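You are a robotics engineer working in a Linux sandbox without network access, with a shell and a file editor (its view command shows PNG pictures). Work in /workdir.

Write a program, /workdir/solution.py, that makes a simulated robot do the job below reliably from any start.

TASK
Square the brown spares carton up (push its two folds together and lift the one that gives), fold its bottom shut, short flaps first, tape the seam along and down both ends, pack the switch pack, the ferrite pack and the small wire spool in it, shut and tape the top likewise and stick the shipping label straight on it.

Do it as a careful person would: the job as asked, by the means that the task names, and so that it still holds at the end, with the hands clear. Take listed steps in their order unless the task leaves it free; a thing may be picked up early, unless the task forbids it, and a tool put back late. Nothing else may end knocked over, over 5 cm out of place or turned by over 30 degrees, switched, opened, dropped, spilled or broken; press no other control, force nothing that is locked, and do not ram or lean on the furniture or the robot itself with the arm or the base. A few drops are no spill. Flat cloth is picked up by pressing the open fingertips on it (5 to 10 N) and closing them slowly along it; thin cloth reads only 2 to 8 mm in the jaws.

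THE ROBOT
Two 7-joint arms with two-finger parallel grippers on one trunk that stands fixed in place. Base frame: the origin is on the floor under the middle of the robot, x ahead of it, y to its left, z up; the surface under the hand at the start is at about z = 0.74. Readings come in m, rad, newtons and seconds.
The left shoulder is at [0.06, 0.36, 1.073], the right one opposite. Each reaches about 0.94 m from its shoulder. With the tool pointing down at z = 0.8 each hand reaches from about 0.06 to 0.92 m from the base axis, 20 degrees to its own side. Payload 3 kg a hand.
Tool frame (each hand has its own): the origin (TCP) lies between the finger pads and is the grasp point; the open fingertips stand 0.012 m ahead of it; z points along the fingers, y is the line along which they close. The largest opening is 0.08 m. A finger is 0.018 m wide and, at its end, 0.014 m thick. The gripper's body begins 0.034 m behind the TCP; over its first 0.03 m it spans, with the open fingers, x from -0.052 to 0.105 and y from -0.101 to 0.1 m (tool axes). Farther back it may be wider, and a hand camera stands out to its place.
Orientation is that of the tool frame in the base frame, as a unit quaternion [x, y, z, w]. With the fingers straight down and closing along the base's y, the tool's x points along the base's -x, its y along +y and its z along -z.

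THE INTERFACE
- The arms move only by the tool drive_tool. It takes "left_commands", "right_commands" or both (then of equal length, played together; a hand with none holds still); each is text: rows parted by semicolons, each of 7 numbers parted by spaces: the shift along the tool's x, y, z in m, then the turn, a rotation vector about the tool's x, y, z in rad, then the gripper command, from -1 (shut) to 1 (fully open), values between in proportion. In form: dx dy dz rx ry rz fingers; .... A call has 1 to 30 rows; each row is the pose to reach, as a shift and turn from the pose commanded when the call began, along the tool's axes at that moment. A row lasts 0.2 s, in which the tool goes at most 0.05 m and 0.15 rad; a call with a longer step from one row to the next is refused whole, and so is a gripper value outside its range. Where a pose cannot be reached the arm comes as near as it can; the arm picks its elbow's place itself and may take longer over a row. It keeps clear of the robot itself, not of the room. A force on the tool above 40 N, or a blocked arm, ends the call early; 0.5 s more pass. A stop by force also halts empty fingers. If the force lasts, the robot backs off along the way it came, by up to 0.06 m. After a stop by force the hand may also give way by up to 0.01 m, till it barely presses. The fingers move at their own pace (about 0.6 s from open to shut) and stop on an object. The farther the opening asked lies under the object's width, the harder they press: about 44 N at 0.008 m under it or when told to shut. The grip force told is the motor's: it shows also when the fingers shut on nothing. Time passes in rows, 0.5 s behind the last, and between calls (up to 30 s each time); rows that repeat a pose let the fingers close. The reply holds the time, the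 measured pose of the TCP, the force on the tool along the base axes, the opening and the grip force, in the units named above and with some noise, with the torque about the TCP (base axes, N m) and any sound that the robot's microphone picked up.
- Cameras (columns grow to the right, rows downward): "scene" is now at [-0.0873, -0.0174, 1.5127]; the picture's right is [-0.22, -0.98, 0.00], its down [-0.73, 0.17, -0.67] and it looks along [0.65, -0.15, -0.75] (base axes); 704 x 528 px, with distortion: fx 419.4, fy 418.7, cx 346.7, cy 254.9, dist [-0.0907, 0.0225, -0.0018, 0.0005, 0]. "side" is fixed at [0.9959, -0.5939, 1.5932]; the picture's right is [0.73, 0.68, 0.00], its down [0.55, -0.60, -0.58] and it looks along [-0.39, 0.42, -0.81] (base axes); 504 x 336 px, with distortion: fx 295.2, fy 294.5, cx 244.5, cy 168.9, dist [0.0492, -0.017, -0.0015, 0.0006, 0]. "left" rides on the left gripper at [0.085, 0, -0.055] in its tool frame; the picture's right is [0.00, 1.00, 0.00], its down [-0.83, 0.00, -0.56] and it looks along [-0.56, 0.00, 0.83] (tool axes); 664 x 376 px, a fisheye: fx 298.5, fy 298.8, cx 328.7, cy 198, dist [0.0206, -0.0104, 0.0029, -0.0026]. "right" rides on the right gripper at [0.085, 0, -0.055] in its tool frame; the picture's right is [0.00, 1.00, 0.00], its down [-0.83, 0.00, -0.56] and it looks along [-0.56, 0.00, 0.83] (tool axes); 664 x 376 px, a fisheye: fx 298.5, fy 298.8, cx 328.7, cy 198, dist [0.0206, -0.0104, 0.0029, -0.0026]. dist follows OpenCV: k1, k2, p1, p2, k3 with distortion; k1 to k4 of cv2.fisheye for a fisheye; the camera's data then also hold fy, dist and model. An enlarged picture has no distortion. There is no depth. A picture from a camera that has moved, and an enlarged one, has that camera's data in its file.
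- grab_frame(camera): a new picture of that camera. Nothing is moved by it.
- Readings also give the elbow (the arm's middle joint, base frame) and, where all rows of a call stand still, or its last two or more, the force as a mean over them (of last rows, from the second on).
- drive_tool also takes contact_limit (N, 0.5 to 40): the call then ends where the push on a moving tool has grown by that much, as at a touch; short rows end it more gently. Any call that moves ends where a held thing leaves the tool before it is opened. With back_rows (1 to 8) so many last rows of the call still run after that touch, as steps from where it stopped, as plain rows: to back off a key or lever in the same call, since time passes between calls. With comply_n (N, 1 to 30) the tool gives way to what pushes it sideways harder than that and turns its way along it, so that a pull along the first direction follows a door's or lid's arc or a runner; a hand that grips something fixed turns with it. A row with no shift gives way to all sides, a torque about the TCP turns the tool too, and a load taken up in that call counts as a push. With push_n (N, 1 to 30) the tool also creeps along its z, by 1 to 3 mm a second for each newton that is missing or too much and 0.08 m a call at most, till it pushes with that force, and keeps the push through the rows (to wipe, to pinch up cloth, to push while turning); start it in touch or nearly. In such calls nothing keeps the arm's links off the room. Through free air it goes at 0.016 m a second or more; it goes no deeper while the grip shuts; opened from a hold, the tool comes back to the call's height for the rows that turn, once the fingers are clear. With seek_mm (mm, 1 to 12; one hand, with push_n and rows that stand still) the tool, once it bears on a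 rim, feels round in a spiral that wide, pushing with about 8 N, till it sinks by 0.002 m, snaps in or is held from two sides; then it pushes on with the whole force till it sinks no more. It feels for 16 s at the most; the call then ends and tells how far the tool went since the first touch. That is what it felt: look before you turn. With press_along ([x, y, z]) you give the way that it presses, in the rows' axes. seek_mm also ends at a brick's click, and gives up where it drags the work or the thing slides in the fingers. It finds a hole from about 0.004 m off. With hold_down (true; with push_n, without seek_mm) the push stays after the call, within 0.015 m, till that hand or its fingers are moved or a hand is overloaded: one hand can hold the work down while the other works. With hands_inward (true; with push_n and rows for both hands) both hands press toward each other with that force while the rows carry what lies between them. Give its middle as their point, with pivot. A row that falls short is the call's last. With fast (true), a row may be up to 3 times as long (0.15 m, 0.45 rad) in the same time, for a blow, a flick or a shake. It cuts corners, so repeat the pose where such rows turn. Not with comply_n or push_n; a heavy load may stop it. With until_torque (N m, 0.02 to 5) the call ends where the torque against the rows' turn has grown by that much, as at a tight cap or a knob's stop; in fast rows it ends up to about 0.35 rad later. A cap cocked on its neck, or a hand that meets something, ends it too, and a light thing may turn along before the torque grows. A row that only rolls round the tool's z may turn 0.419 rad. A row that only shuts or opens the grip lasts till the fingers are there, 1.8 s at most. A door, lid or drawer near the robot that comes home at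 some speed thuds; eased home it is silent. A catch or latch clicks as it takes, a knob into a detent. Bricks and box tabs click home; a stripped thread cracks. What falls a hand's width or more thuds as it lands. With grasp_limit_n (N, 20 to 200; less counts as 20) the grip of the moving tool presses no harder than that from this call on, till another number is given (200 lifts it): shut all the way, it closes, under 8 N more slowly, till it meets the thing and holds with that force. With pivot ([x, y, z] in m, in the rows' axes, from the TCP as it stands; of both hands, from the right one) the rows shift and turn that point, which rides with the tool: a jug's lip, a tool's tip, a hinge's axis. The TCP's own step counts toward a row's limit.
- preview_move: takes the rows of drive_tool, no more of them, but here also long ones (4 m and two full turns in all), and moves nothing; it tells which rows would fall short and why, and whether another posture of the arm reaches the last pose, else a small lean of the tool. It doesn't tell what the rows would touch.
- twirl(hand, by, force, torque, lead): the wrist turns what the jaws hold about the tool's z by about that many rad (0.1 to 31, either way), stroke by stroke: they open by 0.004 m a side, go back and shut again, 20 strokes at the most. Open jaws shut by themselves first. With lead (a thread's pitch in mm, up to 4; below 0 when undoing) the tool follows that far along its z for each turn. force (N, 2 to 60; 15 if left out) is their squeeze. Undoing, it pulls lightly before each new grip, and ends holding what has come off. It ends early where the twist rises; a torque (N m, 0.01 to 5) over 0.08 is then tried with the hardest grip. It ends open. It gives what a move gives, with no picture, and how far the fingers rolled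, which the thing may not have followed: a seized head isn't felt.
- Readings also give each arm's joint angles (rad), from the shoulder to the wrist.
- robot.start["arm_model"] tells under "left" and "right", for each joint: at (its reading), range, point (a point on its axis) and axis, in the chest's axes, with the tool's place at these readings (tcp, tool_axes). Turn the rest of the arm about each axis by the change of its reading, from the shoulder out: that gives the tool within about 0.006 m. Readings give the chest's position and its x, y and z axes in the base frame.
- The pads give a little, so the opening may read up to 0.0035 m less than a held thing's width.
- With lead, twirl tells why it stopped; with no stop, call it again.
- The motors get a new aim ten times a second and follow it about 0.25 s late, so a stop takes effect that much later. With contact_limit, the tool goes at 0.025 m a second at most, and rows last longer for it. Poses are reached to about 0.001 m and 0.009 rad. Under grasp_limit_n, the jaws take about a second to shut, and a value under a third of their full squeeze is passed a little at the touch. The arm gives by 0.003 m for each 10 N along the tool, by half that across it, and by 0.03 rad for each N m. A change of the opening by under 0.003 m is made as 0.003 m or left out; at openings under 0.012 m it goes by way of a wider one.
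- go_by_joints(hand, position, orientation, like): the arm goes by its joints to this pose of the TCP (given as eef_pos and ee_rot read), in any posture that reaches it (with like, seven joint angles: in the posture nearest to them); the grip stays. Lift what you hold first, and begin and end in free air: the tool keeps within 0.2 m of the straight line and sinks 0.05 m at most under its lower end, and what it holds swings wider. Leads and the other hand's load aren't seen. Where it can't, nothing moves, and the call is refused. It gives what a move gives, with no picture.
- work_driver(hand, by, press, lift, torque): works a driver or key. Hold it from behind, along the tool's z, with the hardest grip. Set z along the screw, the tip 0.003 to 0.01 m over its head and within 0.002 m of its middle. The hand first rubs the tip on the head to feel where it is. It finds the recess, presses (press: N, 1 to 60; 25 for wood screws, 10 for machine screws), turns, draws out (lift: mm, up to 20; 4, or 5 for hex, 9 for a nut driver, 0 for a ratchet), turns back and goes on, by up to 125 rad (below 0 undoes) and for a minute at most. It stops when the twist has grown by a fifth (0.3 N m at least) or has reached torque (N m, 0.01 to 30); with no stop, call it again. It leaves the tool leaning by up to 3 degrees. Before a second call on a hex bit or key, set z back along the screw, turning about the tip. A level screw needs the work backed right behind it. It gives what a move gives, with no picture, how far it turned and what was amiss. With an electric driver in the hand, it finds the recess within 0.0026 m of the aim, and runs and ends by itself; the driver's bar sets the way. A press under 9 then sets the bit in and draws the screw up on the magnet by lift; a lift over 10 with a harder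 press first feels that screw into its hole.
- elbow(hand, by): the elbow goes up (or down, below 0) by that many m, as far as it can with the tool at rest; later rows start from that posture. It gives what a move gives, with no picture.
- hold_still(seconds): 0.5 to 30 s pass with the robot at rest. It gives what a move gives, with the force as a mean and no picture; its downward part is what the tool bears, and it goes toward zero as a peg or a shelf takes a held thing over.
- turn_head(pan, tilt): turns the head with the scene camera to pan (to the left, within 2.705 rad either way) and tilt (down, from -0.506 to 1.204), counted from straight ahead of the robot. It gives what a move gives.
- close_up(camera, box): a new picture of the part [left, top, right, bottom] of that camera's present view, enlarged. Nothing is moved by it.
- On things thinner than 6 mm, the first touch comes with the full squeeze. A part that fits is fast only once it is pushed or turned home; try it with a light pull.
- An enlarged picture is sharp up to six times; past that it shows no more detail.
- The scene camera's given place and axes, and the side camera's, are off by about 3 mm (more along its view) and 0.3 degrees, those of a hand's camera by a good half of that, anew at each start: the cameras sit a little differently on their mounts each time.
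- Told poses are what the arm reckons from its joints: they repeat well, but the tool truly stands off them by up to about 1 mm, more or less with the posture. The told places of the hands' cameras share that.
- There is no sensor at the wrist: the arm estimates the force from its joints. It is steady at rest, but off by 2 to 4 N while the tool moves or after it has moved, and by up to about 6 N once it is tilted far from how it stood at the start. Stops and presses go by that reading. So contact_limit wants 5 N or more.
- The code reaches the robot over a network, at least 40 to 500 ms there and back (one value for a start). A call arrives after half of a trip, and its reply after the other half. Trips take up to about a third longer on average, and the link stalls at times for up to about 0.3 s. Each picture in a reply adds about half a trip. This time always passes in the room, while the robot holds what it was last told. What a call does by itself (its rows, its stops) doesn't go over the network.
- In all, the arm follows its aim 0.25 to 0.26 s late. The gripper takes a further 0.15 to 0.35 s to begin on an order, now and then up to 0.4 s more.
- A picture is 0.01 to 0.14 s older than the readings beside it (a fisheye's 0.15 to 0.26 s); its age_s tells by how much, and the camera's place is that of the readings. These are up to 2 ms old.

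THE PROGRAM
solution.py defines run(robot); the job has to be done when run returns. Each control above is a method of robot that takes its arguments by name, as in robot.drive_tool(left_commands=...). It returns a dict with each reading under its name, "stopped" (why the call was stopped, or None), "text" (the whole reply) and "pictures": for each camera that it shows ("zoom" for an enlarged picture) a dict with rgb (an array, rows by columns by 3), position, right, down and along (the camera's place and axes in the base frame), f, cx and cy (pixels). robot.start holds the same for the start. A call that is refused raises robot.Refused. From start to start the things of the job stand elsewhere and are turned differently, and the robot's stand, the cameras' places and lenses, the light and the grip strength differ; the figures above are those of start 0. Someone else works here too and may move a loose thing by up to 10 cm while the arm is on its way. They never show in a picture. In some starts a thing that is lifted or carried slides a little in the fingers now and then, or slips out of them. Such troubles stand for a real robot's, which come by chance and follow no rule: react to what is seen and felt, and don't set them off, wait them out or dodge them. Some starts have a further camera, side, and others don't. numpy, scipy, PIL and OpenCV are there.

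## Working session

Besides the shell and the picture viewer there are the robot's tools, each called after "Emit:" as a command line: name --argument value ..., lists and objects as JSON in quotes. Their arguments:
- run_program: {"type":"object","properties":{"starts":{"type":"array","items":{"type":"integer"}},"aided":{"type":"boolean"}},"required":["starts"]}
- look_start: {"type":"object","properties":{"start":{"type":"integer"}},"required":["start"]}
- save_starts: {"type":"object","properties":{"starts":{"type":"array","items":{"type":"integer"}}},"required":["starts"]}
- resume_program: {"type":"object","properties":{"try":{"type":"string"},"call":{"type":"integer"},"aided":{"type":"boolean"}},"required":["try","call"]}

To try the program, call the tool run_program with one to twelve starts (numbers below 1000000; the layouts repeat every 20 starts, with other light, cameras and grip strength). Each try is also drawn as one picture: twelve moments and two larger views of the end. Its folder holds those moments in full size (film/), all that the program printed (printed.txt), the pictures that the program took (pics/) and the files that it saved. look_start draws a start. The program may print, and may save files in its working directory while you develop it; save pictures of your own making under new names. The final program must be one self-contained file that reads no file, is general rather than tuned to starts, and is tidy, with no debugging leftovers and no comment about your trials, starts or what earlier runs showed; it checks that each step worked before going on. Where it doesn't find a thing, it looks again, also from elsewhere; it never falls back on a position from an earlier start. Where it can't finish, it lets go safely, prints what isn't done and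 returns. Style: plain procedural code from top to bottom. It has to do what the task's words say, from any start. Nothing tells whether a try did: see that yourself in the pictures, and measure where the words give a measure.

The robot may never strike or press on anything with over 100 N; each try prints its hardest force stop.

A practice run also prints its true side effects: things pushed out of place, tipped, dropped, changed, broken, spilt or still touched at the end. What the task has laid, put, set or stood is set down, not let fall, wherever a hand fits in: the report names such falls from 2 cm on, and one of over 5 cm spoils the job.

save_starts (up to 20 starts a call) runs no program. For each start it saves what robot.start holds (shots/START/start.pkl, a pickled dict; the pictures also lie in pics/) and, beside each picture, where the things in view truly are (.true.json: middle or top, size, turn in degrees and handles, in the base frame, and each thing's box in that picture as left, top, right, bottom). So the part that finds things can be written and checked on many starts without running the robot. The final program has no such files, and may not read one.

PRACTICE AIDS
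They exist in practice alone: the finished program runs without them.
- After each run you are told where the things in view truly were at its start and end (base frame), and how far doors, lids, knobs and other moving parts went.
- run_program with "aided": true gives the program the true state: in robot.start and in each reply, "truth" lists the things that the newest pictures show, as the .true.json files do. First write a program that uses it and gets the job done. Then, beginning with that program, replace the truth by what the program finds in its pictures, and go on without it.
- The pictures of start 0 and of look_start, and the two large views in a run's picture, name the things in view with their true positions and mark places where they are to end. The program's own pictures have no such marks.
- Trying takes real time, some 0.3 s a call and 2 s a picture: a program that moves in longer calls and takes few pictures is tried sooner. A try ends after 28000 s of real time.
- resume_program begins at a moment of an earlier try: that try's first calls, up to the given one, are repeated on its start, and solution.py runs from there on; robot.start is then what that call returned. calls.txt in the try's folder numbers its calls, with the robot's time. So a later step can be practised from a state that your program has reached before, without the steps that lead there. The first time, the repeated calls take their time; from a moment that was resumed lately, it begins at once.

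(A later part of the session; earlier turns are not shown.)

```bash
cd /workdir && sed -n '1,412p' solution.py
```

```text
"""Sets up, tapes, packs, closes and labels the brown spares carton with two arms.

A pose is a pair of a point and a matrix of axes, both in the base frame. Lengths are in metres, and angles
other than those of the joints in degrees. The steps of the job are listed at the end of the file.
"""
import itertools

import cv2
import numpy as np
from scipy.spatial.transform import Rotation

X, Y, Z = np.eye(3)
HANDS = ('left', 'right')
SIDE = {'left': 1, 'right': -1}
OTHER = {'left': 'right', 'right': 'left'}
TABLE = 0.74

# The carton, from hinge to hinge; its rim stands high while it rests on its top flaps.
HALF_LENGTH, HALF_WIDTH, FLAP, SKIN = 0.1117, 0.0767, 0.075, 0.00175
HIGH_RIM, LOW_RIM, TALL = 0.167, 0.091, 0.169

state = {}  # the robot, its last reply, and what each hand was last told
room = {}   # where the things of the job were last seen
lies = {}   # and in which of their forms they lay
box = {}    # the carton's foot point, axes (x along the seam) and rim height


# ---------------------------------------------------------------- geometry

def vec(*values):
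    return np.array(values, float)


def unit(v):
    return np.asarray(v, float) / np.linalg.norm(v)


def rot(axis, degrees):
    return Rotation.from_rotvec(unit(axis) * np.radians(degrees)).as_matrix()


def sincos(degrees):
    return np.sin(np.radians(degrees)), np.cos(np.radians(degrees))


def bearing(v):
    return np.degrees(np.arctan2(v[1], v[0]))


def wrap(angle, period=360):
    return (angle + period / 2) % period - period / 2


def tool(fingers, closing):
    z = unit(fingers)
    y = unit(closing - z * (closing @ z))
    return np.stack([np.cross(y, z), y, z], 1)


def lean(camera_side, degrees=0, toward=None):
    """Fingers down with the camera on the given side; the wrist then leans toward a level direction."""
    toward = camera_side if toward is None else toward
    return rot(np.cross(Z, toward), degrees) @ tool(-Z, np.cross(-Z, camera_side))


def turn_between(a, b):
    return cv2.Rodrigues(a.T @ b)[0].ravel()


def mix(a, b, share):
    return a[0] + (b[0] - a[0]) * share, a[1] @ cv2.Rodrigues(turn_between(a[1], b[1]) * share)[0]


def shifted(pose, by):
    return pose[0] + by, pose[1]


def up(pose, by):
    return shifted(pose, by * Z)


def back(pose, by):
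    return shifted(pose, -by * pose[1][:, 2])


def on_box(*point):
    return box['foot'] + box['axes'] @ vec(*point)


def placed(pose):
    return on_box(*pose[0]), box['axes'] @ pose[1]


# ---------------------------------------------------------------- moving the hands

def check(holds, trouble):
    if not holds:
        raise RuntimeError(trouble)


def call(name, **arguments):
    try:
        reply = getattr(state['robot'], name)(**arguments)
    except state['robot'].Refused as refusal:
        raise RuntimeError('a move was refused (%s)' % refusal)
    if 'left_eef_pos' in reply:
        state['reply'] = reply
    return reply


def reading(hand, name):
    return np.array(state['reply'][hand + '_' + name])


def pose_of(hand):
    return reading(hand, 'eef_pos'), Rotation.from_quat(reading(hand, 'ee_rot')).as_matrix()


def force(hand):
    return reading(hand, 'ft_force')


def aim(hand):
    return state['aim'][hand]


def play(paths, grips=None, slack=0.008, **options):
    """Drives the hands through their poses, one row a pose."""
    state['grip'].update(grips or {})
    count = max(len(path) for path in paths.values())
    for first in range(0, count, 30):
        commands, ends = {}, {}
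        for hand, path in paths.items():
            rows = (path + path[-1:] * count)[first:min(count, first + 30)]
            origin, axes = aim(hand)
            commands[hand + '_commands'] = ';'.join(
                ' '.join('%.5f' % v for v in [*axes.T @ (p - origin), *turn_between(axes, r), state['grip'][hand]])
                for p, r in rows)
            ends[hand] = rows[-1]
        reply = call('drive_tool', **commands, **options)
        state['aim'].update(ends)
        state['heard'] += ''.join(line for line in reply['text'].split('\n') if 'heard' in line)
        missed = max(np.linalg.norm(aim(hand)[0] - pose_of(hand)[0]) for hand in paths)
        if reply['stopped'] or ('out of reach' in reply['text'] and missed > slack):
            state['aim'].update({hand: pose_of(hand) for hand in HANDS})
            if reply['stopped'] and 'contact_limit' in options and 'left the tool' not in reply['stopped']:
                return reply
            raise RuntimeError('a move ended early (%s)' % (reply['stopped'] or 'out of reach'))
    for hand in paths:
        (point, axes), free = pose_of(hand), np.linalg.norm(force(hand)) < 5.5
        if free and np.linalg.norm(turn_between(aim(hand)[1], axes)) > 0.03:
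            state['aim'][hand] = point, axes
        elif 'push_n' in options or (free and np.linalg.norm(aim(hand)[0] - point) > 0.0025):
            state['aim'][hand] = point, aim(hand)[1]
    return reply


def legs(goals, step, turn):
    """The hands' ways with equally many poses each, and the number of steps that each leg takes."""
    count = max(len(way) for way in goals.values())
    ways = {hand: way + way[-1:] * (count - len(way)) for hand, way in goals.items()}
    steps = [max(max(np.linalg.norm(way[i + 1][0] - way[i][0]) / step,
                     np.linalg.norm(turn_between(way[i][1], way[i + 1][1])) / turn, 1e-6) for way in ways.values())
             for i in range(count - 1)]
    return ways, np.array(steps)


def go(goals, grips=None, step=0.045, **options):
    """Moves the hands together through their lists of poses, easing in and out."""
    ways, steps = legs({hand: [aim(hand)] + way for hand, way in goals.items()}, step, 0.14 * min(1, step / 0.02) ** 0.5)
    ends = np.r_[0, np.cumsum(steps)]
    pace = [0.5] + [1.0] * max(0, int(np.ceil(ends[-1] - 1.2))) + [0.5, 0.2]
    marks = np.cumsum(pace) / sum(pace) * ends[-1]
    leg = np.clip(np.searchsorted(ends, marks) - 1, 0, len(steps) - 1)
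    return play({hand: [mix(way[i], way[i + 1], (mark - ends[i]) / steps[i]) for i, mark in zip(leg, marks)]
                 for hand, way in ways.items()}, grips, **options)


def move(hand, *poses, grip=None, **options):
    return go({hand: list(poses)}, None if grip is None else {hand: grip}, **options)


def set_grips(grips, **options):
    return play({hand: [aim(hand)] * 2 for hand in grips}, grips, **options)


def downward(hand):
    return [float(v) for v in aim(hand)[1].T @ -Z]


def bear_down(hand, newtons):
    """The hand presses down where it is, and keeps pressing till it is next moved."""
    play({hand: [aim(hand)] * 8}, push_n=newtons, press_along=downward(hand), hold_down=True)


def come_to(hand, pose):
    """Goes the last bit of the way to a thing gently; nothing may be met on it."""
    move(hand, pose, contact_limit=12)
    check(np.linalg.norm(pose_of(hand)[0] - pose[0]) < 0.005, 'the %s hand has met something' % hand)


def take_hold(hand, name, least, most, newtons=200):
    set_grips({hand: -1}, grasp_limit_n=newtons)
    check(least < reading(hand, 'width') < most, 'the %s is not in the jaws' % name)
    state['held'] = {hand: (name, aim(hand), reading(hand, 'width'))}


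def release(hand, opening):
    state['held'].pop(hand, None)
    set_grips({hand: opening})


# ---------------------------------------------------------------- choosing the arms' postures

# Each link's length, offset and twist (modified Denavit-Hartenberg), and its shape as rods with a radius.
LINKS = [(0, 0.333, 0), (0, 0, -1), (0, 0.316, 1), (0.0825, 0, 1), (-0.0825, 0.384, -1), (0, 0, 1), (0.088, 0, 1)]
SENSE = {'left': vec(-1, 1, -1, -1, -1, -1, -1), 'right': vec(1, 1, 1, -1, 1, -1, 1)}
RODS = [(0, (0, 0, -.2), (0, 0, -.05), .075), (1, (0, 0, -.06), (0, 0, .06), .075),
        (2, (0, 0, -.22), (0, 0, -.07), .06), (3, (0, 0, -.06), (0, 0, .06), .06), (4, (0, 0, -.31), (0, 0, -.21), .06),
        (4, (0, .08, -.2), (0, .08, -.06), .028), (4, (0, .04, 0), (0, .08, 0), .048), (5, (0, 0, -.03), (0, 0, .012), .048),
        (6, (0, 0, -.04), (0, 0, .07), .044), (7, (0, -.08, -.07), (0, .08, -.07), .028),
        (7, (-.036, 0, -.068), (.094, 0, -.07), .018)]
BALLS = np.array([(link, *p, radius) for link, a, b, radius in RODS
                  for p in np.linspace(a, b, 2 + int(np.linalg.norm(np.subtract(a, b)) / 0.04))])


def link_frames(hand, angles):
    """The frames of the seven links and of the tool, for each row of joint angles."""
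    angles = angles * SENSE[hand] + vec(0, 0, 0, 0, 0, np.pi, -SIDE[hand] * np.pi / 4)
    frame, frames = np.eye(4), []
    frame[:3, 3] = 0.06, 0.36 * SIDE[hand], 0.74
    for (length, offset, twist), angle in zip(LINKS, angles.T):
        c, s, level = np.cos(angle), np.sin(angle), 1 - abs(twist)
        link = np.zeros((len(angle), 4, 4))
        link[:, 0, 0], link[:, 0, 1], link[:, 1, 0], link[:, 1, 1] = c, -s, s * level, c * level
        link[:, 2, 0], link[:, 2, 1] = s * twist, c * twist
        link[:, :3, 2], link[:, :, 3] = (0, -twist, level), (length, -offset * twist, offset * level, 1)
        frame = frame @ link
        frames.append(frame)
    flange = np.eye(4)
    flange[:3, :3], flange[2, 3] = rot(Z, -135 * SIDE[hand]), 0.207
    return np.stack(frames + [frame @ flange], 1)


def reach(hand, angles, pose, rounds):
    """Takes each posture to the pose by the least joint motion, as the arm does; also gives the miss."""
    for _ in range(rounds):
        frames = link_frames(hand, angles)
        tcp = frames[:, 7, :3, 3]
        miss = np.c_[pose[0] - tcp, Rotation.from_matrix(pose[1] @ frames[:, 7, :3, :3].transpose(0, 2, 1)).as_rotvec()]
        axes = frames[:, :7, :3, 2] * SENSE[hand][:, None]
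        gain = np.concatenate([np.cross(axes, tcp[:, None] - frames[:, :7, :3, 3]), axes], 2)
        change = (gain @ np.linalg.solve(gain.transpose(0, 2, 1) @ gain + 1e-4 * np.eye(6), miss[..., None]))[..., 0]
        angles = angles + change * np.minimum(1, 0.4 / (abs(change).max(1, keepdims=True) + 1e-9))
    return angles, np.linalg.norm(miss[:, :3], axis=1)


def arm_balls(hand, angles):
    frames = link_frames(hand, angles)[:, BALLS[:, 0].astype(int)]
    return (frames[..., :3, :3] @ BALLS[:, 1:4, None])[..., 0] + frames[..., :3, 3]


def room_gap(points):
    """How far the points lie from the things on the table, the carton and the instruction board."""
    local = (points - box['foot']) @ box['axes']
    carton = np.linalg.norm(np.maximum(abs(local) - vec(0.12, 0.12, box['top']), 0), axis=-1)
    board = (room['back'] - points[..., 0]) * 0.94 + (points[..., 2] - TABLE) * 0.34
    return np.minimum(np.minimum(points[..., 2] - TABLE - 0.05, carton), np.maximum(board, points[..., 2] - TABLE - 0.27))


def lack(value, wanted):
    return (np.maximum(0, wanted - value) / wanted) ** 2


def follow(hand, angles, way):
    """Follows the way from each posture; gives the postures on it and a cost for all that gets tight."""
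    limits = state['limits']
    trail, cost = [], np.zeros((5, len(angles)))
    for pose in way:
        before = angles
        angles, miss = reach(hand, angles, pose, 3)
        margin = np.minimum(angles - limits[:, 0], limits[:, 1] - angles).min(1)
        links = abs(BALLS[:, 0] - 3.5) < 2
        gap = (room_gap(arm_balls(hand, angles)[:, links]) - BALLS[links, 4]).min(1)
        awkward = 0.3 * lack(angles[:, 5] + 0.5, 0.8) + lack(angles[:, 3] - 0.47, 0.5) + lack(2.9 - abs(angles[:, 0]), 1)
        cost = np.maximum(cost, [lack(margin, 0.3) + 4 * lack(margin, 0.15), lack(gap, 0.04), awkward,
                                 lack(0.9 - abs(angles - before).max(1), 0.6), np.minimum(miss / 0.002, 10) ** 2])
        trail.append(angles)
    return np.array(trail), cost.sum(0)


def postures(hand, pose):
    """The arm's different postures that reach the pose."""
    seeds = np.array([(-0.8 * roll, 0.2, roll, 2.2, twist, 0.9, spin)
                      for roll in np.linspace(-1.8, 1.8, 10) for twist in (-1.3, 0, 1.3) for spin in (-2.6, -0.8, 1.0)])
    angles, miss = reach(hand, seeds, pose, 25)
    limits, found = state['limits'], []
    angles[:, 6] = wrap(angles[:, 6] - limits[6].mean(), 2 * np.pi) + limits[6].mean()
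    for q in angles[(miss < 0.001) & (np.minimum(angles - limits[:, 0], limits[:, 1] - angles).min(1) > 0.1)]:
        if all(abs(q - other).max() > 0.15 for other in found) and all(abs(q - other).max() > 0.3 for other in state['shunned']):
            found.append(q)
    return np.array(found).reshape(-1, 7)


def dense(goals):
    ways, steps = legs(goals, 0.05, 0.2)
    return {hand: way[:1] + [mix(a, b, share) for a, b, n in zip(way, way[1:], np.ceil(steps).astype(int))
                             for share in np.arange(1, n + 1) / n] for hand, way in ways.items()}


def aloft(pose):
    """The pose raised so that the whole hand clears the carton."""
    low = min((pose[1] @ vec(*p))[2] for p in [(0, 0, .012), (.11, 0, -.055), (-.052, 0, -.05), (0, .1, -.034), (0, -.1, -.034)])
    return up(pose, max(0, TABLE + max(box['top'], 0.1) + 0.02 - low - pose[0][2]))


def parked(hand, axes):
    return vec(0.45, 0.36 * SIDE[hand] - 0.06, 1.17), axes


def lookout(hand, *point):
    """A pose from which the hand's camera looks in on the carton, drawn toward the shoulder where that is far."""
    point, axes = placed((vec(*point), lean(SIDE[hand] * Y)))
    away = point - vec(0.06, 0.36 * SIDE[hand], point[2])
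    return point - unit(away) * max(0, np.linalg.norm(away) - 0.68), axes


def crossing(hand, start, goal, paired):
    """The way over the top; hands that go together turn while they are well apart."""
    start, goal = aloft(start), aloft(goal)
    apart = [shifted(pose, max(0, 0.17 - SIDE[hand] * (pose[0] - box['foot'])[1]) * SIDE[hand] * Y) for pose in (start, goal)]
    return [start] + (apart if paired else []) + [goal]


def plan(goals, alone=False):
    """The least cost of following the ways, and for each hand the posture to begin from (None: as it stands)."""
    work, options = dense(goals), {}
    for hand in HANDS:
        now = reading(hand, 'joint angles')[None]
        if hand not in goals:
            options[hand] = [(0, None, now)]
            continue
        entry, rest = work[hand][0], parked(hand, work[hand][0][1])
        options[hand] = []
        for angles, start in ((now, aim(hand)), (postures(hand, rest), rest)):
            if len(angles):
                lead = dense({hand: [start] + crossing(hand, start, entry, len(goals) > 1) + [entry]})[hand]
                trail, cost = follow(hand, angles, lead + work[hand])
                cost += 0.02 * abs(trail[-1, :, 2]) + (0 if angles is now else 0.1)
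                options[hand] += [(cost[i], None if angles is now else angles[i], trail[-len(work[hand]):, i])
                                  for i in np.argsort(cost)[:10]]
    balls = {hand: [arm_balls(hand, trail[::2]) for _, _, trail in options[hand]] for hand in HANDS}
    best = (np.inf, {})
    for (left, a), (right, b) in itertools.product(*(zip(options[hand], balls[hand]) for hand in HANDS)):
        if left[0] + right[0] < best[0]:
            gaps = np.linalg.norm(a[:, :, None] - b[:, None], axis=-1) - BALLS[:, 4] - BALLS[:, 4, None]
            cost = left[0] + right[0] + (0 if alone else 2 * lack(gaps.min(), 0.05))
            if cost < best[0]:
                best = cost, {'left': left[1], 'right': right[1]}
    return best


def easiest(goals_for, choices):
    """The first choice whose ways the arms follow with ease, or else the best of them."""
    costs = {}
    for choice in choices:
        costs[choice] = plan(goals_for(*choice))[0]
        if costs[choice] < 0.5:
            break
    return min(costs, key=costs.get)


def by_joints(hand, pose, like):
    call('go_by_joints', hand=hand, position=[float(v) for v in pose[0]], like=[float(v) for v in like],
         orientation=[float(v) for v in Rotation.from_matrix(pose[1]).as_quat()])
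    state['aim'][hand] = pose


def rise(hands):
    """Takes the hands straight up till they clear the carton, and on toward their own sides."""
    go({hand: [aloft(aim(hand)), mix(aloft(aim(hand)), parked(hand, aim(hand)[1]), 0.7)] for hand in hands}, slack=1)


def bring(goals, grips=None):
    """Brings the hands over the top to the first pose of their ways, in postures that suit the whole ways."""
    for _ in range(3):
        starts = {hand: like for hand, like in plan(goals)[1].items() if like is not None}
        if starts:
            rise(goals)
        for hand, like in starts.items():
            by_joints(hand, parked(hand, goals[hand][0][1]), like)
        missed = [like for hand, like in starts.items() if abs(reading(hand, 'joint angles') - like).max() > 0.3]
        state['shunned'] += missed
        if not missed:
            break
    go({hand: crossing(hand, aim(hand), way[0], len(goals) > 1) + way[:1] for hand, way in goals.items()}, grips, slack=0.03)


def clear_away(*hands):
    """Takes free hands up and out to their sides, where they hide and hinder nothing."""
    for hand in hands:
        aside = vec(0.4, 0.6 * SIDE[hand], 1.15), lean(-X)
        if np.linalg.norm(aim(hand)[0] - aside[0]) > 0.02:
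            rise([hand])
            by_joints(hand, aside, [-0.6, -0.45, 0.0, 2.32, 0.0, 1.27, -0.6])


# ---------------------------------------------------------------- seeing
#
# A thing is a set of slabs (a centre and three half edges each) that follow from its values: x, y, turn, and
# for the carton its shear and flap angles. It is found by laying its outline on the colour edges in pictures.
```

```bash
cd /workdir && sed -n '636,875p' solution.py; echo ......; sed -n '1380,1480p' solution.py; echo ......; sed -n '1560,1611p' solution.py
```

```text
        state_of_fit = state_of_fit + change
    return guess + (state_of_fit * doubt)[:count], (abs(misses - rows @ change) < 0.002).sum() / max(shown, 20)


def look_for(choices, spread, cameras, span, turns, enough):
    """Fits each pair of a form and a guess, the likeliest first, and searches around them if none fits well enough."""
    state['pictures'] = pictures = pictures_of(*cameras)
    fits = [(*fit(form, pictures, guess, spread[:len(guess)]), form) for form, guess in choices]
    for sought, around in choices:
        if max(match for _, match, _ in fits) < enough:
            place = search(sought, pictures, around, span, turns)[:3]
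            fits += [(*fit(form, pictures, np.r_[place, guess[3:]], spread[:len(guess)]), form) for form, guess in choices]
    fits.sort(key=lambda result: result[1] + 0.1 * (result[2] is choices[0][0]))
    return fits[-1]


def face(point):
    ahead = point - vec(-0.1, 0, 1.5)
    call('turn_head', pan=float(np.arctan2(ahead[1], ahead[0])), tilt=float(np.arctan2(-ahead[2], np.hypot(*ahead[:2]))))


def find(name, choices, span, turns):
    """Looks for a thing from the head, also with the hands away, then from a hand before, beside and over it."""
    place = middle = choices[0][1][:2]
    for view, least in (('head', 0.8), ('head', 0.7), ('before', 0.6), ('beside', 0.55), ('over', 0.6), ('behind', 0.6)):
        x, y = {'over': place, 'behind': on_box(0.16, 0, 0)[:2]}.get(view, middle)
        hand = 'left' if y > -0.15 else 'right'
        if view == 'before':
            bring({hand: [(vec(0.42, y, 1.15), lean(-X))]}, {hand: 1})
        elif view == 'beside':
            bring({hand: [(vec(np.clip(x, 0.4, 0.6), y + 0.08 * SIDE[hand], 1.1), lean(SIDE[hand] * Y))]}, {hand: 1})
        elif view != 'head':
            bring({hand: [lookout(hand, *(vec(x, y, 1.08) - box['foot']) @ box['axes'])]}, {hand: 1})
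        cameras = ['scene'] * (view in ('head', 'before', 'beside')) + [hand] * (view != 'head')
        values, match, form = look_for(choices, vec(0.02, 0.02, 10, 8, 8, 8, 8, 8), cameras, span, turns, 0.88)
        if match > least:
            room[name], lies[name] = values, form
            return
        place = values[:2]
        clear_away(*HANDS)
        face(vec(*middle, TABLE))
    raise RuntimeError('the %s was not found' % name)


def glimpse(name, hand, span=0.11):
    """Looks for a thing from the hand over it; tells whether it shows within span of where it was."""
    choices = [(form, room[name]) for form in sorted(FORMS[name], key=lambda form: form is not lies[name])]
    values, match, form = look_for(choices, vec(0.02, 0.02, 10, 8), [hand], span, range(-45, 46, 9), 0.66)
    if match > 0.58:
        room[name], lies[name] = values, form
    return match > 0.58


def see_near(name, hand):
    """Looks at a thing from the hand over it; gives how far it lies from where it was thought to."""
    before = room[name]
    check(glimpse(name, hand), 'the %s is not where it was' % name)
    return np.linalg.norm((room[name] - before)[:2])


def box_values():
    return vec(*box['foot'][:2], bearing(box['axes'][:, 0]), box['shear'], *box['flaps'])


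def put_box(values):
    box.update(foot=vec(*values[:2], TABLE), axes=rot(Z, values[2]), shear=values[3])


def see_lying(*shears, from_above=True):
    """Looks at the flat or opened carton; gives how far it lies from where it was thought to."""
    if from_above:
        bring({hand: [lookout(hand, 0, 0.17 * SIDE[hand] - 0.075, 0.26)] for hand in HANDS}, dict.fromkeys(HANDS, 1))
    before = box['foot']
    values, match, _ = look_for([(LYING, np.r_[box_values()[:3], shear]) for shear in shears],
                                vec(0.02, 0.02, 5, max(shears) / 4), HANDS + ('scene',), 0.14, range(-30, 31, 6), 0.75)
    check(match > 0.5, 'the carton was not seen lying')
    put_box(values)
    return np.linalg.norm(box['foot'] - before)


def fit_standing(cameras, doubt, others=()):
    """Takes the standing carton's place, shear and flaps from new pictures; others are further ways its flaps may stand."""
    choices = [(STANDING, np.r_[box_values()[:4], flaps]) for flaps in (box['flaps'], *others)]
    values, match, _ = look_for(choices, vec(0.02, 0.02, 5, *doubt), cameras, 0.14, range(-30, 31, 10), 0.65)
    check(match > 0.5, 'the carton was not seen standing')
    put_box(values)
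    box['flaps'] = values[4:]


def see_standing(hands=HANDS, doubt=(3, 10, 10, 10, 10), others=(), **expected):
    """Looks down on the standing carton from its sides and from the head."""
    box.update(expected)
    bring({hand: [lookout(hand, 0, 0.12 * SIDE[hand], box['rim'] + 0.19)] for hand in hands}, dict.fromkeys(hands, 1))
    fit_standing(hands + ('scene',), doubt, others)


def tape_is_whole():
    """Looks in from both ends at the seam and the end walls; all along, the tape shows in another shade than the card."""
    path = [(u, SKIN) for u in np.arange(-0.1, 0.11, 0.02)] + [(HALF_LENGTH + SKIN, -down) for down in (0.012, 0.028, 0.047)]
    tints, box['flaps'] = [], [90] * 4
    rise(['left'])
    for end in (-1, 1):
        bring({'right': [placed((vec(0.13 * end, -0.03, box['rim'] + 0.07), lean(end * X, 10)))]}, {'right': 1})
        fit_standing(['right'], (3, 2, 2, 4, 4))
        across = np.outer([-0.04, -0.012, 0.012, 0.04], box['axes'][:, 1] + box['axes'][:, 0] / np.tan(np.radians(box['shear'])))
        points = np.array([on_box(end * u, 0, box['rim'] + z) + across for u, z in path])
        shades = [tint_at(state['pictures'][0], colour, points) @ vec(-0.5, 0.5, 0.5, -0.5) for colour in np.eye(3)]
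        tints.append(np.linalg.norm(shades, axis=0))
    near, far = tints
    return not (np.r_[np.fmax(near[:11], far[10::-1]), near[11:13], far[11:13]] < 0.065).any()


def see_inside(name):
    """Where along the carton the latest pictures show the thing's colour in it, if they do."""
    colour, level, least = {'switch pack': (BLUE, -0.3, 60), 'ferrite pack': (BLUE, 0.3, 40),
                            'small wire spool': (RED, 0.3, 4)}[name]
    grid = np.stack(np.meshgrid(np.arange(-0.1, 0.101, 0.004), np.arange(-0.064, 0.065, 0.004), [0.04]), -1)[:, :, 0]
    shown = np.zeros(grid.shape[:2], bool)
    for picture in state['pictures']:
        eye = (picture['position'] - box['foot']) @ box['axes']
        at_rim = grid + (eye - grid) * (LOW_RIM - 0.04) / (eye[2] - 0.04)
        in_view = (abs(at_rim[..., :2]) < (0.104, 0.07)).all(-1)
        shown |= in_view & (tint_at(picture, colour, grid @ box['axes'].T + box['foot']) > level)
    return grid[shown, 0].mean() if shown.sum() >= least else None


def see_handle():
    """The depth of the gun's handle in the jaws and its tilt, from how wide it shows in the hand's camera."""
    picture, (point, axes) = picture_of('right'), pose_of('right')
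    eye = (picture['position'] - point) @ axes
    middles, steps = np.array([(x, 0, -0.022) for x in np.arange(0.01, 0.07, 0.002)]), np.arange(0, 0.05, 0.0001)[:, None]
    lit = tint_at(picture, WHITE / 1.2, middles[:, None] @ axes.T + point)[:, 0] > np.log(28)
    if lit.sum() < 22:  # the handle has swung against the camera and darkens its picture
        return -0.008, 13.5
    sides = [tint_at(picture, RED, (middles[:, None] + steps * way) @ axes.T + point) for way in (Y, -Y)]
    spans = sum(np.cumprod(tint > tint[:, :1] / 2, 1).sum(1) * 0.0001 for tint in sides)
    shown = np.flatnonzero(lit * np.cumprod(((spans > 0.008) & (sides[0][:, 0] > 0.2) | ~lit)[::-1])[::-1])[2:]
    shown = shown[spans[shown] < np.minimum.accumulate(spans[shown][::-1])[::-1] + 0.001]  # not where the roll shows behind it
    check(len(shown) > 7, 'the tape gun does not show in the jaws')
    slope, depth = np.polyfit(*(eye + (middles[shown] - eye) * 0.022 / spans[shown, None]).T[::2], 1)
    return depth + 0.0125, -np.degrees(np.arctan(slope))


# ---------------------------------------------------------------- setting the carton up

# Fingers, body, camera and wrist, with some room about them: least x, most x, most |y| and most z in the tool's axes.
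HAND_PARTS = np.array([(-0.017, 0.017, 0.058, 0.016), (-0.028, 0.028, 0.108, -0.032),
                       (-0.06, 0.118, 0.03, -0.046), (-0.06, 0.06, 0.06, -0.1)])
FEEDER = np.array([block(vec(0.033, 0, 0.0375), vec(0.12, 0.118, 0.075)), block(0.066 * Z, vec(0.1, 0.07, 0.001))])
FEEDER_MARKS = edge_marks(FEEDER)


def fingertip_at(point, normal, axes, half_span=0.0):
    """The pose in which the nearest edge of the fingertips touches a surface at the point."""
    into = axes.T @ -normal
    return point - axes @ vec(0.008 * np.tanh(4 * into[0]), half_span * np.tanh(4 * into[1]), 0.012), axes


def on_flap(out, angle, radius, along=0.0):
    """A point on the outer face of an upper flap (0 degrees: upright, 90: shut) and the face's normal."""
    s, c = sincos(angle)
    if abs(out[0]) > 0.5:
        hinge = (box['rim'] - 0.004) * Z + out * HALF_LENGTH + along * Y
    else:
        hinge = box['rim'] * Z + out * HALF_WIDTH + along * X
    normal = c * out + s * Z
    return hinge + radius * (c * Z - s * out) + SKIN * normal, normal


def together(pose_for, *values):
    return {hand: [pose_for(hand, *np.atleast_1d(v)) for v in values] for hand in HANDS}


def joined(*goals):
    return {hand: sum((way[hand] for way in goals), []) for hand in goals[0]}


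def survey():
    """Finds the carton and the tape gun, and picks a place for the work within the carton's own patch of table."""
    box.update(foot=vec(0.57, -0.15, TABLE), axes=np.eye(3), rim=HIGH_RIM, top=0.02, flaps=[0] * 4, goods={})
    room['back'] = 0.75
    find('carton', [(LYING, vec(0.57, -0.15, 0, 2))], 0.32, range(-36, 37, 6))
    put_box(room['carton'])
    x, y = box['foot'][:2]
    near, aside = np.clip(0.54, x - 0.038, x + 0.035), max(y - 0.07, -0.27)
    turn = min(28, np.interp(near, [0.485, 0.53, 0.57, 0.6], [24, 21, 12, 3]) + np.interp(aside, [-0.25, -0.1], [0, 7]))
    room.update(back=x + 0.275, start=box['foot'], station=dict(foot=vec(near - 0.012, aside, TABLE), axes=rot(Z, turn)))
    find('tape gun', [(FLAT_GUN, vec(x + 0.08, y - 0.37, 0, 0))], 0.22, range(-48, 49, 8))


def obstacles():
    """Points along the edges of the standing carton and the label feeder."""
    points = marked(standing_carton(box_values()), STANDING['marks'])[::2]
    return np.r_[points, marked(on_table(FEEDER, room['shipping label']), FEEDER_MARKS)] if 'shipping label' in room else points


def crowding(pose, points):
    """How many of the points the hand meets as it comes to that pose along its fingers."""
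    x, y, z = ((points - pose[0]) @ pose[1]).T[..., None]
    least, most, wide, deep = HAND_PARTS.T
    return ((x > least) & (x < most) & (abs(y) < wide) & (z < deep)).sum()


def slide(hand, pose, opening, by):
    """Draws a thing over the table, with the fingertips on its top in that pose."""
    bring({hand: [back(pose, 0.16), pose, shifted(pose, by)]}, {hand: opening})
    move(hand, back(up(pose, 0.01), 0.03), up(pose, 0.01), step=0.02)
    check(move(hand, up(pose, -0.012), step=0.0008, contact_limit=5)['stopped'], 'there is nothing under the fingers')
    move(hand, up(aim(hand), -0.002), step=0.001)
    move(hand, shifted(aim(hand), by), step=0.006, push_n=8, press_along=downward(hand))
    move(hand, up(aim(hand), 0.01), back(up(aim(hand), 0.01), 0.12))


def draw_clear(name, hand, height, by):
    """Slides a thing of that height, with the hand leaning so that it has room."""
    def way(degrees, direction):
        pose = fingertip_at(vec(*room[name][:2], TABLE + height), Z, lean(box['axes'] @ rot(Z, direction) @ X, degrees))
        return {hand: [back(pose, 0.16), pose, shifted(pose, by)]}

    points = obstacles()
    counts = {choice: sum(crowding(pose, points) for pose in way(*choice)[hand])
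              for choice in itertools.product((-15, -35, 28), range(0, 360, 30))}
    slide(hand, way(*easiest(way, [choice for choice in counts if counts[choice] == min(counts.values())]))[hand][1], -0.6, by)
    room[name] = np.r_[room[name][:2] + by[:2], room[name][2:]]


def make_room():
    """Draws the flat carton to its own patch of table, with room for a hand toward the tape gun and the right shoulder."""
    roll, across, place = vec(*room['tape gun'][:2], TABLE), box['axes'][:, 1], room['start']
    if place[0] < 0.5 and place[1] < -0.12:
        place = vec(0.53, *place[1:])
    by = place + across * max(0, 0.366 + (roll - place) @ across) - box['foot']
    if np.linalg.norm(by) > 0.03 or by @ across > 0.01:
        hand = 'left' if box['foot'][1] > -0.08 else 'right'
        clear_away(OTHER[hand])
        slide(hand, placed(fingertip_at(vec(0, -0.075, 0.0105), Z, lean(SIDE[hand] * Y))), 0.2, by)
        see_lying(2)


def push_folds():
......
    spread_long_flaps()


GOODS = ('switch pack', 'ferrite pack', 'small wire spool')


def grasp_of(name, turn, leaning):
    """The pose that takes a thing from above, tipped sideways if that lifts the hand's body over the label feeder."""
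    x, y, own = room[name]
    point, points = vec(x, y, TABLE + lies[name]['size'][2] + (0.002 if 'pack' in name else -0.002)), obstacles()
    poses = [(point, lean(rot(Z, own + turn) @ X, leaning) @ rot(X, tip)) for tip in (0, 12, -12)]
    return min(poses, key=lambda pose: crowding(pose, points))


def way_out(pose):
    """The least shift over the table after which the feeder and the carton leave the hand room in that pose."""
    points = obstacles()
    for length, direction in itertools.product(np.arange(0, 0.2, 0.01), range(0, 360, 30)):
        by = length * rot(Z, direction) @ X
        if not crowding(shifted(pose, by), points) and (pose[0] + by)[0] >= min(pose[0][0], room['start'][0] - 0.11):
            break
    return by


def slot_for(name):
    """A pack goes to the emptier end of the carton, the spool onto a pack that lies flat."""
    packs = [(not flat, along) for other, (along, flat) in box['goods'].items() if 'pack' in other]
    if 'pack' not in name:
        return min(packs, key=lambda pack: pack[0])[1]
    return -0.051 if packs and packs[0][1] > 0 else 0.052


def find_goods(name):
    x, y, _ = room['start']
    if 'shipping label' not in room:
        find('shipping label', [(FORMS['shipping label'][0], vec(x + 0.1, y + 0.33, 0))], 0.2, range(-45, 46, 15))
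    if state['again']:
        find(name, [(form, vec(x, y + 0.18, 0)) for form in FORMS[name]], 0.34, range(0, 180, 15))
    else:
        find(name, [(form, vec(x, y + 0.26, 0)) for form in FORMS[name][:2]], 0.22, range(0, 180, 15))


def pack(name):
    """Takes a thing from the table and sets it down in the carton, unless it has fallen in already."""
    def inside(leaning):
        return placed((vec(along, 0, height + leaning / 3000), lean(-np.sign(along) * X, leaning)))

    def way(turn, leaning):
        grasp, above = grasp_of(name, turn, leaning), up(inside(leaning), 0.21 - height)
        turning = (up(grasp, 0.18)[0], found[turn, leaning][1]), above
        return [up(grasp, 0.12), grasp, up(grasp, 0.16), mix(*turning, 0.5), above, inside(leaning)]

    def cost(hand, turn, leaning):
        return (plan({hand: way(turn, leaning)}, alone=True)[0] + 0.3 * (hand == 'right') + leaning / 50
                + 30 * np.linalg.norm(way_out(found[turn, leaning])))

    if state['again']:
        see_standing()
        if see_inside(name) is not None:
            box['goods'][name] = see_inside(name), False
            print('The %s lies in the carton, but may have fallen in instead of being set down.' % name)
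            return
    find_goods(name)
    along, height = slot_for(name), 0.068 if 'pack' in name else 0.073
    turns = range(0, 360, 60 if lies[name] is FORMS['small wire spool'][0] else 180)
    found = {choice: grasp_of(name, *choice) for choice in itertools.product(turns, (0, 15) if along > 0 else (0,))}
    hand, turn, leaning = min(((hand, *choice) for hand in HANDS for choice in found), key=lambda option: cost(*option))
    clear_away(OTHER[hand])
    opening = (lies[name]['size'][1] + 0.016) / 0.04 - 1
    bring({hand: way(turn, leaning)}, {hand: opening})
    see_near(name, hand)
    if np.linalg.norm((room[name] - room['shipping label'])[:2]) < 0.15:
        glimpse('shipping label', hand, 0.016)
    by = way_out(grasp_of(name, turn, leaning))
    if np.linalg.norm(by) > 0.005:
        draw_clear(name, hand, lies[name]['size'][2], by + 0.015 * unit(by))
        bring({hand: way(turn, leaning)}, {hand: opening})
    hover(name, hand, lambda: grasp_of(name, turn, leaning))
    poses, size = way(turn, leaning), lies[name]['size']
    check(np.linalg.norm(way_out(poses[1])) < 0.015, 'the hand has no room at the %s' % name)
    move(hand, up(poses[1], 0.025), step=0.02)
    come_to(hand, poses[1])
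    take_hold(hand, name, size[1] - 0.006, size[1] + 0.003, 20)
    move(hand, up(poses[1], 0.02), step=0.01)
    move(hand, *poses[2:5])
    move(hand, up(poses[5], 0.05), step=0.03)
    move(hand, poses[5], contact_limit=12)
    check(pose_of(hand)[0][2] < poses[5][0][2] + 0.022, 'the %s does not go down into the carton' % name)
    release(hand, opening)
    move(hand, poses[4])
    see_standing()
    check(see_inside(name) is not None, 'the %s does not show in the carton' % name)
    box['goods'][name] = along, size[2] < 0.04


# ---------------------------------------------------------------- labelling

LABEL_LANE = 0.037  # from the seam to the middle of the left flap


def label_pinch(origin, axes, along, height, pitch):
......
    label = see_stuck_label()
    check(label is not None and abs(wrap(label[2] - bearing(box['axes'][:, 0]), 180)) < 8, 'the label is not straight')


# ---------------------------------------------------------------- the job

def let_go():
    """Lays down what the hands still hold, frees them and takes them out of the way."""
    call('hold_still', seconds=1)
    state['aim'] = {hand: pose_of(hand) for hand in HANDS}
    for hand in ('right', 'left'):
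        name, source, width = state['held'].get(hand, (None, None, 0))
        if name and reading(hand, 'width') > 0.75 * width:
            if name == 'tape gun':
                put_gun_back()
                continue
            move(hand, aloft(aim(hand)), aloft(source), up(source, 0.03), step=0.03, slack=0.1)
            move(hand, source, contact_limit=8)
        release(hand, min(1, (reading(hand, 'width') + 0.016) / 0.04 - 1))
        move(hand, up(back(aim(hand), 0.05), 0.01), step=0.015, slack=0.1)
    box['top'] = max(box['top'], (box['rim'] + FLAP) * (box['top'] > 0.05))
    clear_away(*HANDS)


def attempt(step, *arguments):
    """Runs a step, and after a trouble frees the hands and runs it anew; tells whether it has worked."""
    for number in range(5):
        state['again'] = number > 0
        try:
            if state['again']:
                let_go()
            step(*arguments)
            return True
        except Exception as trouble:
            print('Trouble: %s.' % trouble)
    return False


STEPS = [('finding the carton and the tape gun', survey), ('squaring the carton up', set_up),
         ('shutting and taping the bottom', shut), ('turning the carton over', turn_over),
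         *[('packing the ' + name, pack, name) for name in GOODS],
         ('shutting and taping the top', shut), ('sticking the label on', stick_label)]


def run(robot):
    state.update(robot=robot, reply=robot.start, heard='', held={}, shunned=[], grip=dict.fromkeys(HANDS, 1))
    state.update(aim={hand: pose_of(hand) for hand in HANDS}, limits=np.array(robot.start['arm_model']['left']['range']))
    for number, (_, *step) in enumerate(STEPS):
        if not attempt(*step):
            print('Not done: %s.' % '; '.join(what for what, *_ in STEPS[number:]))
            break
    attempt(let_go)
```

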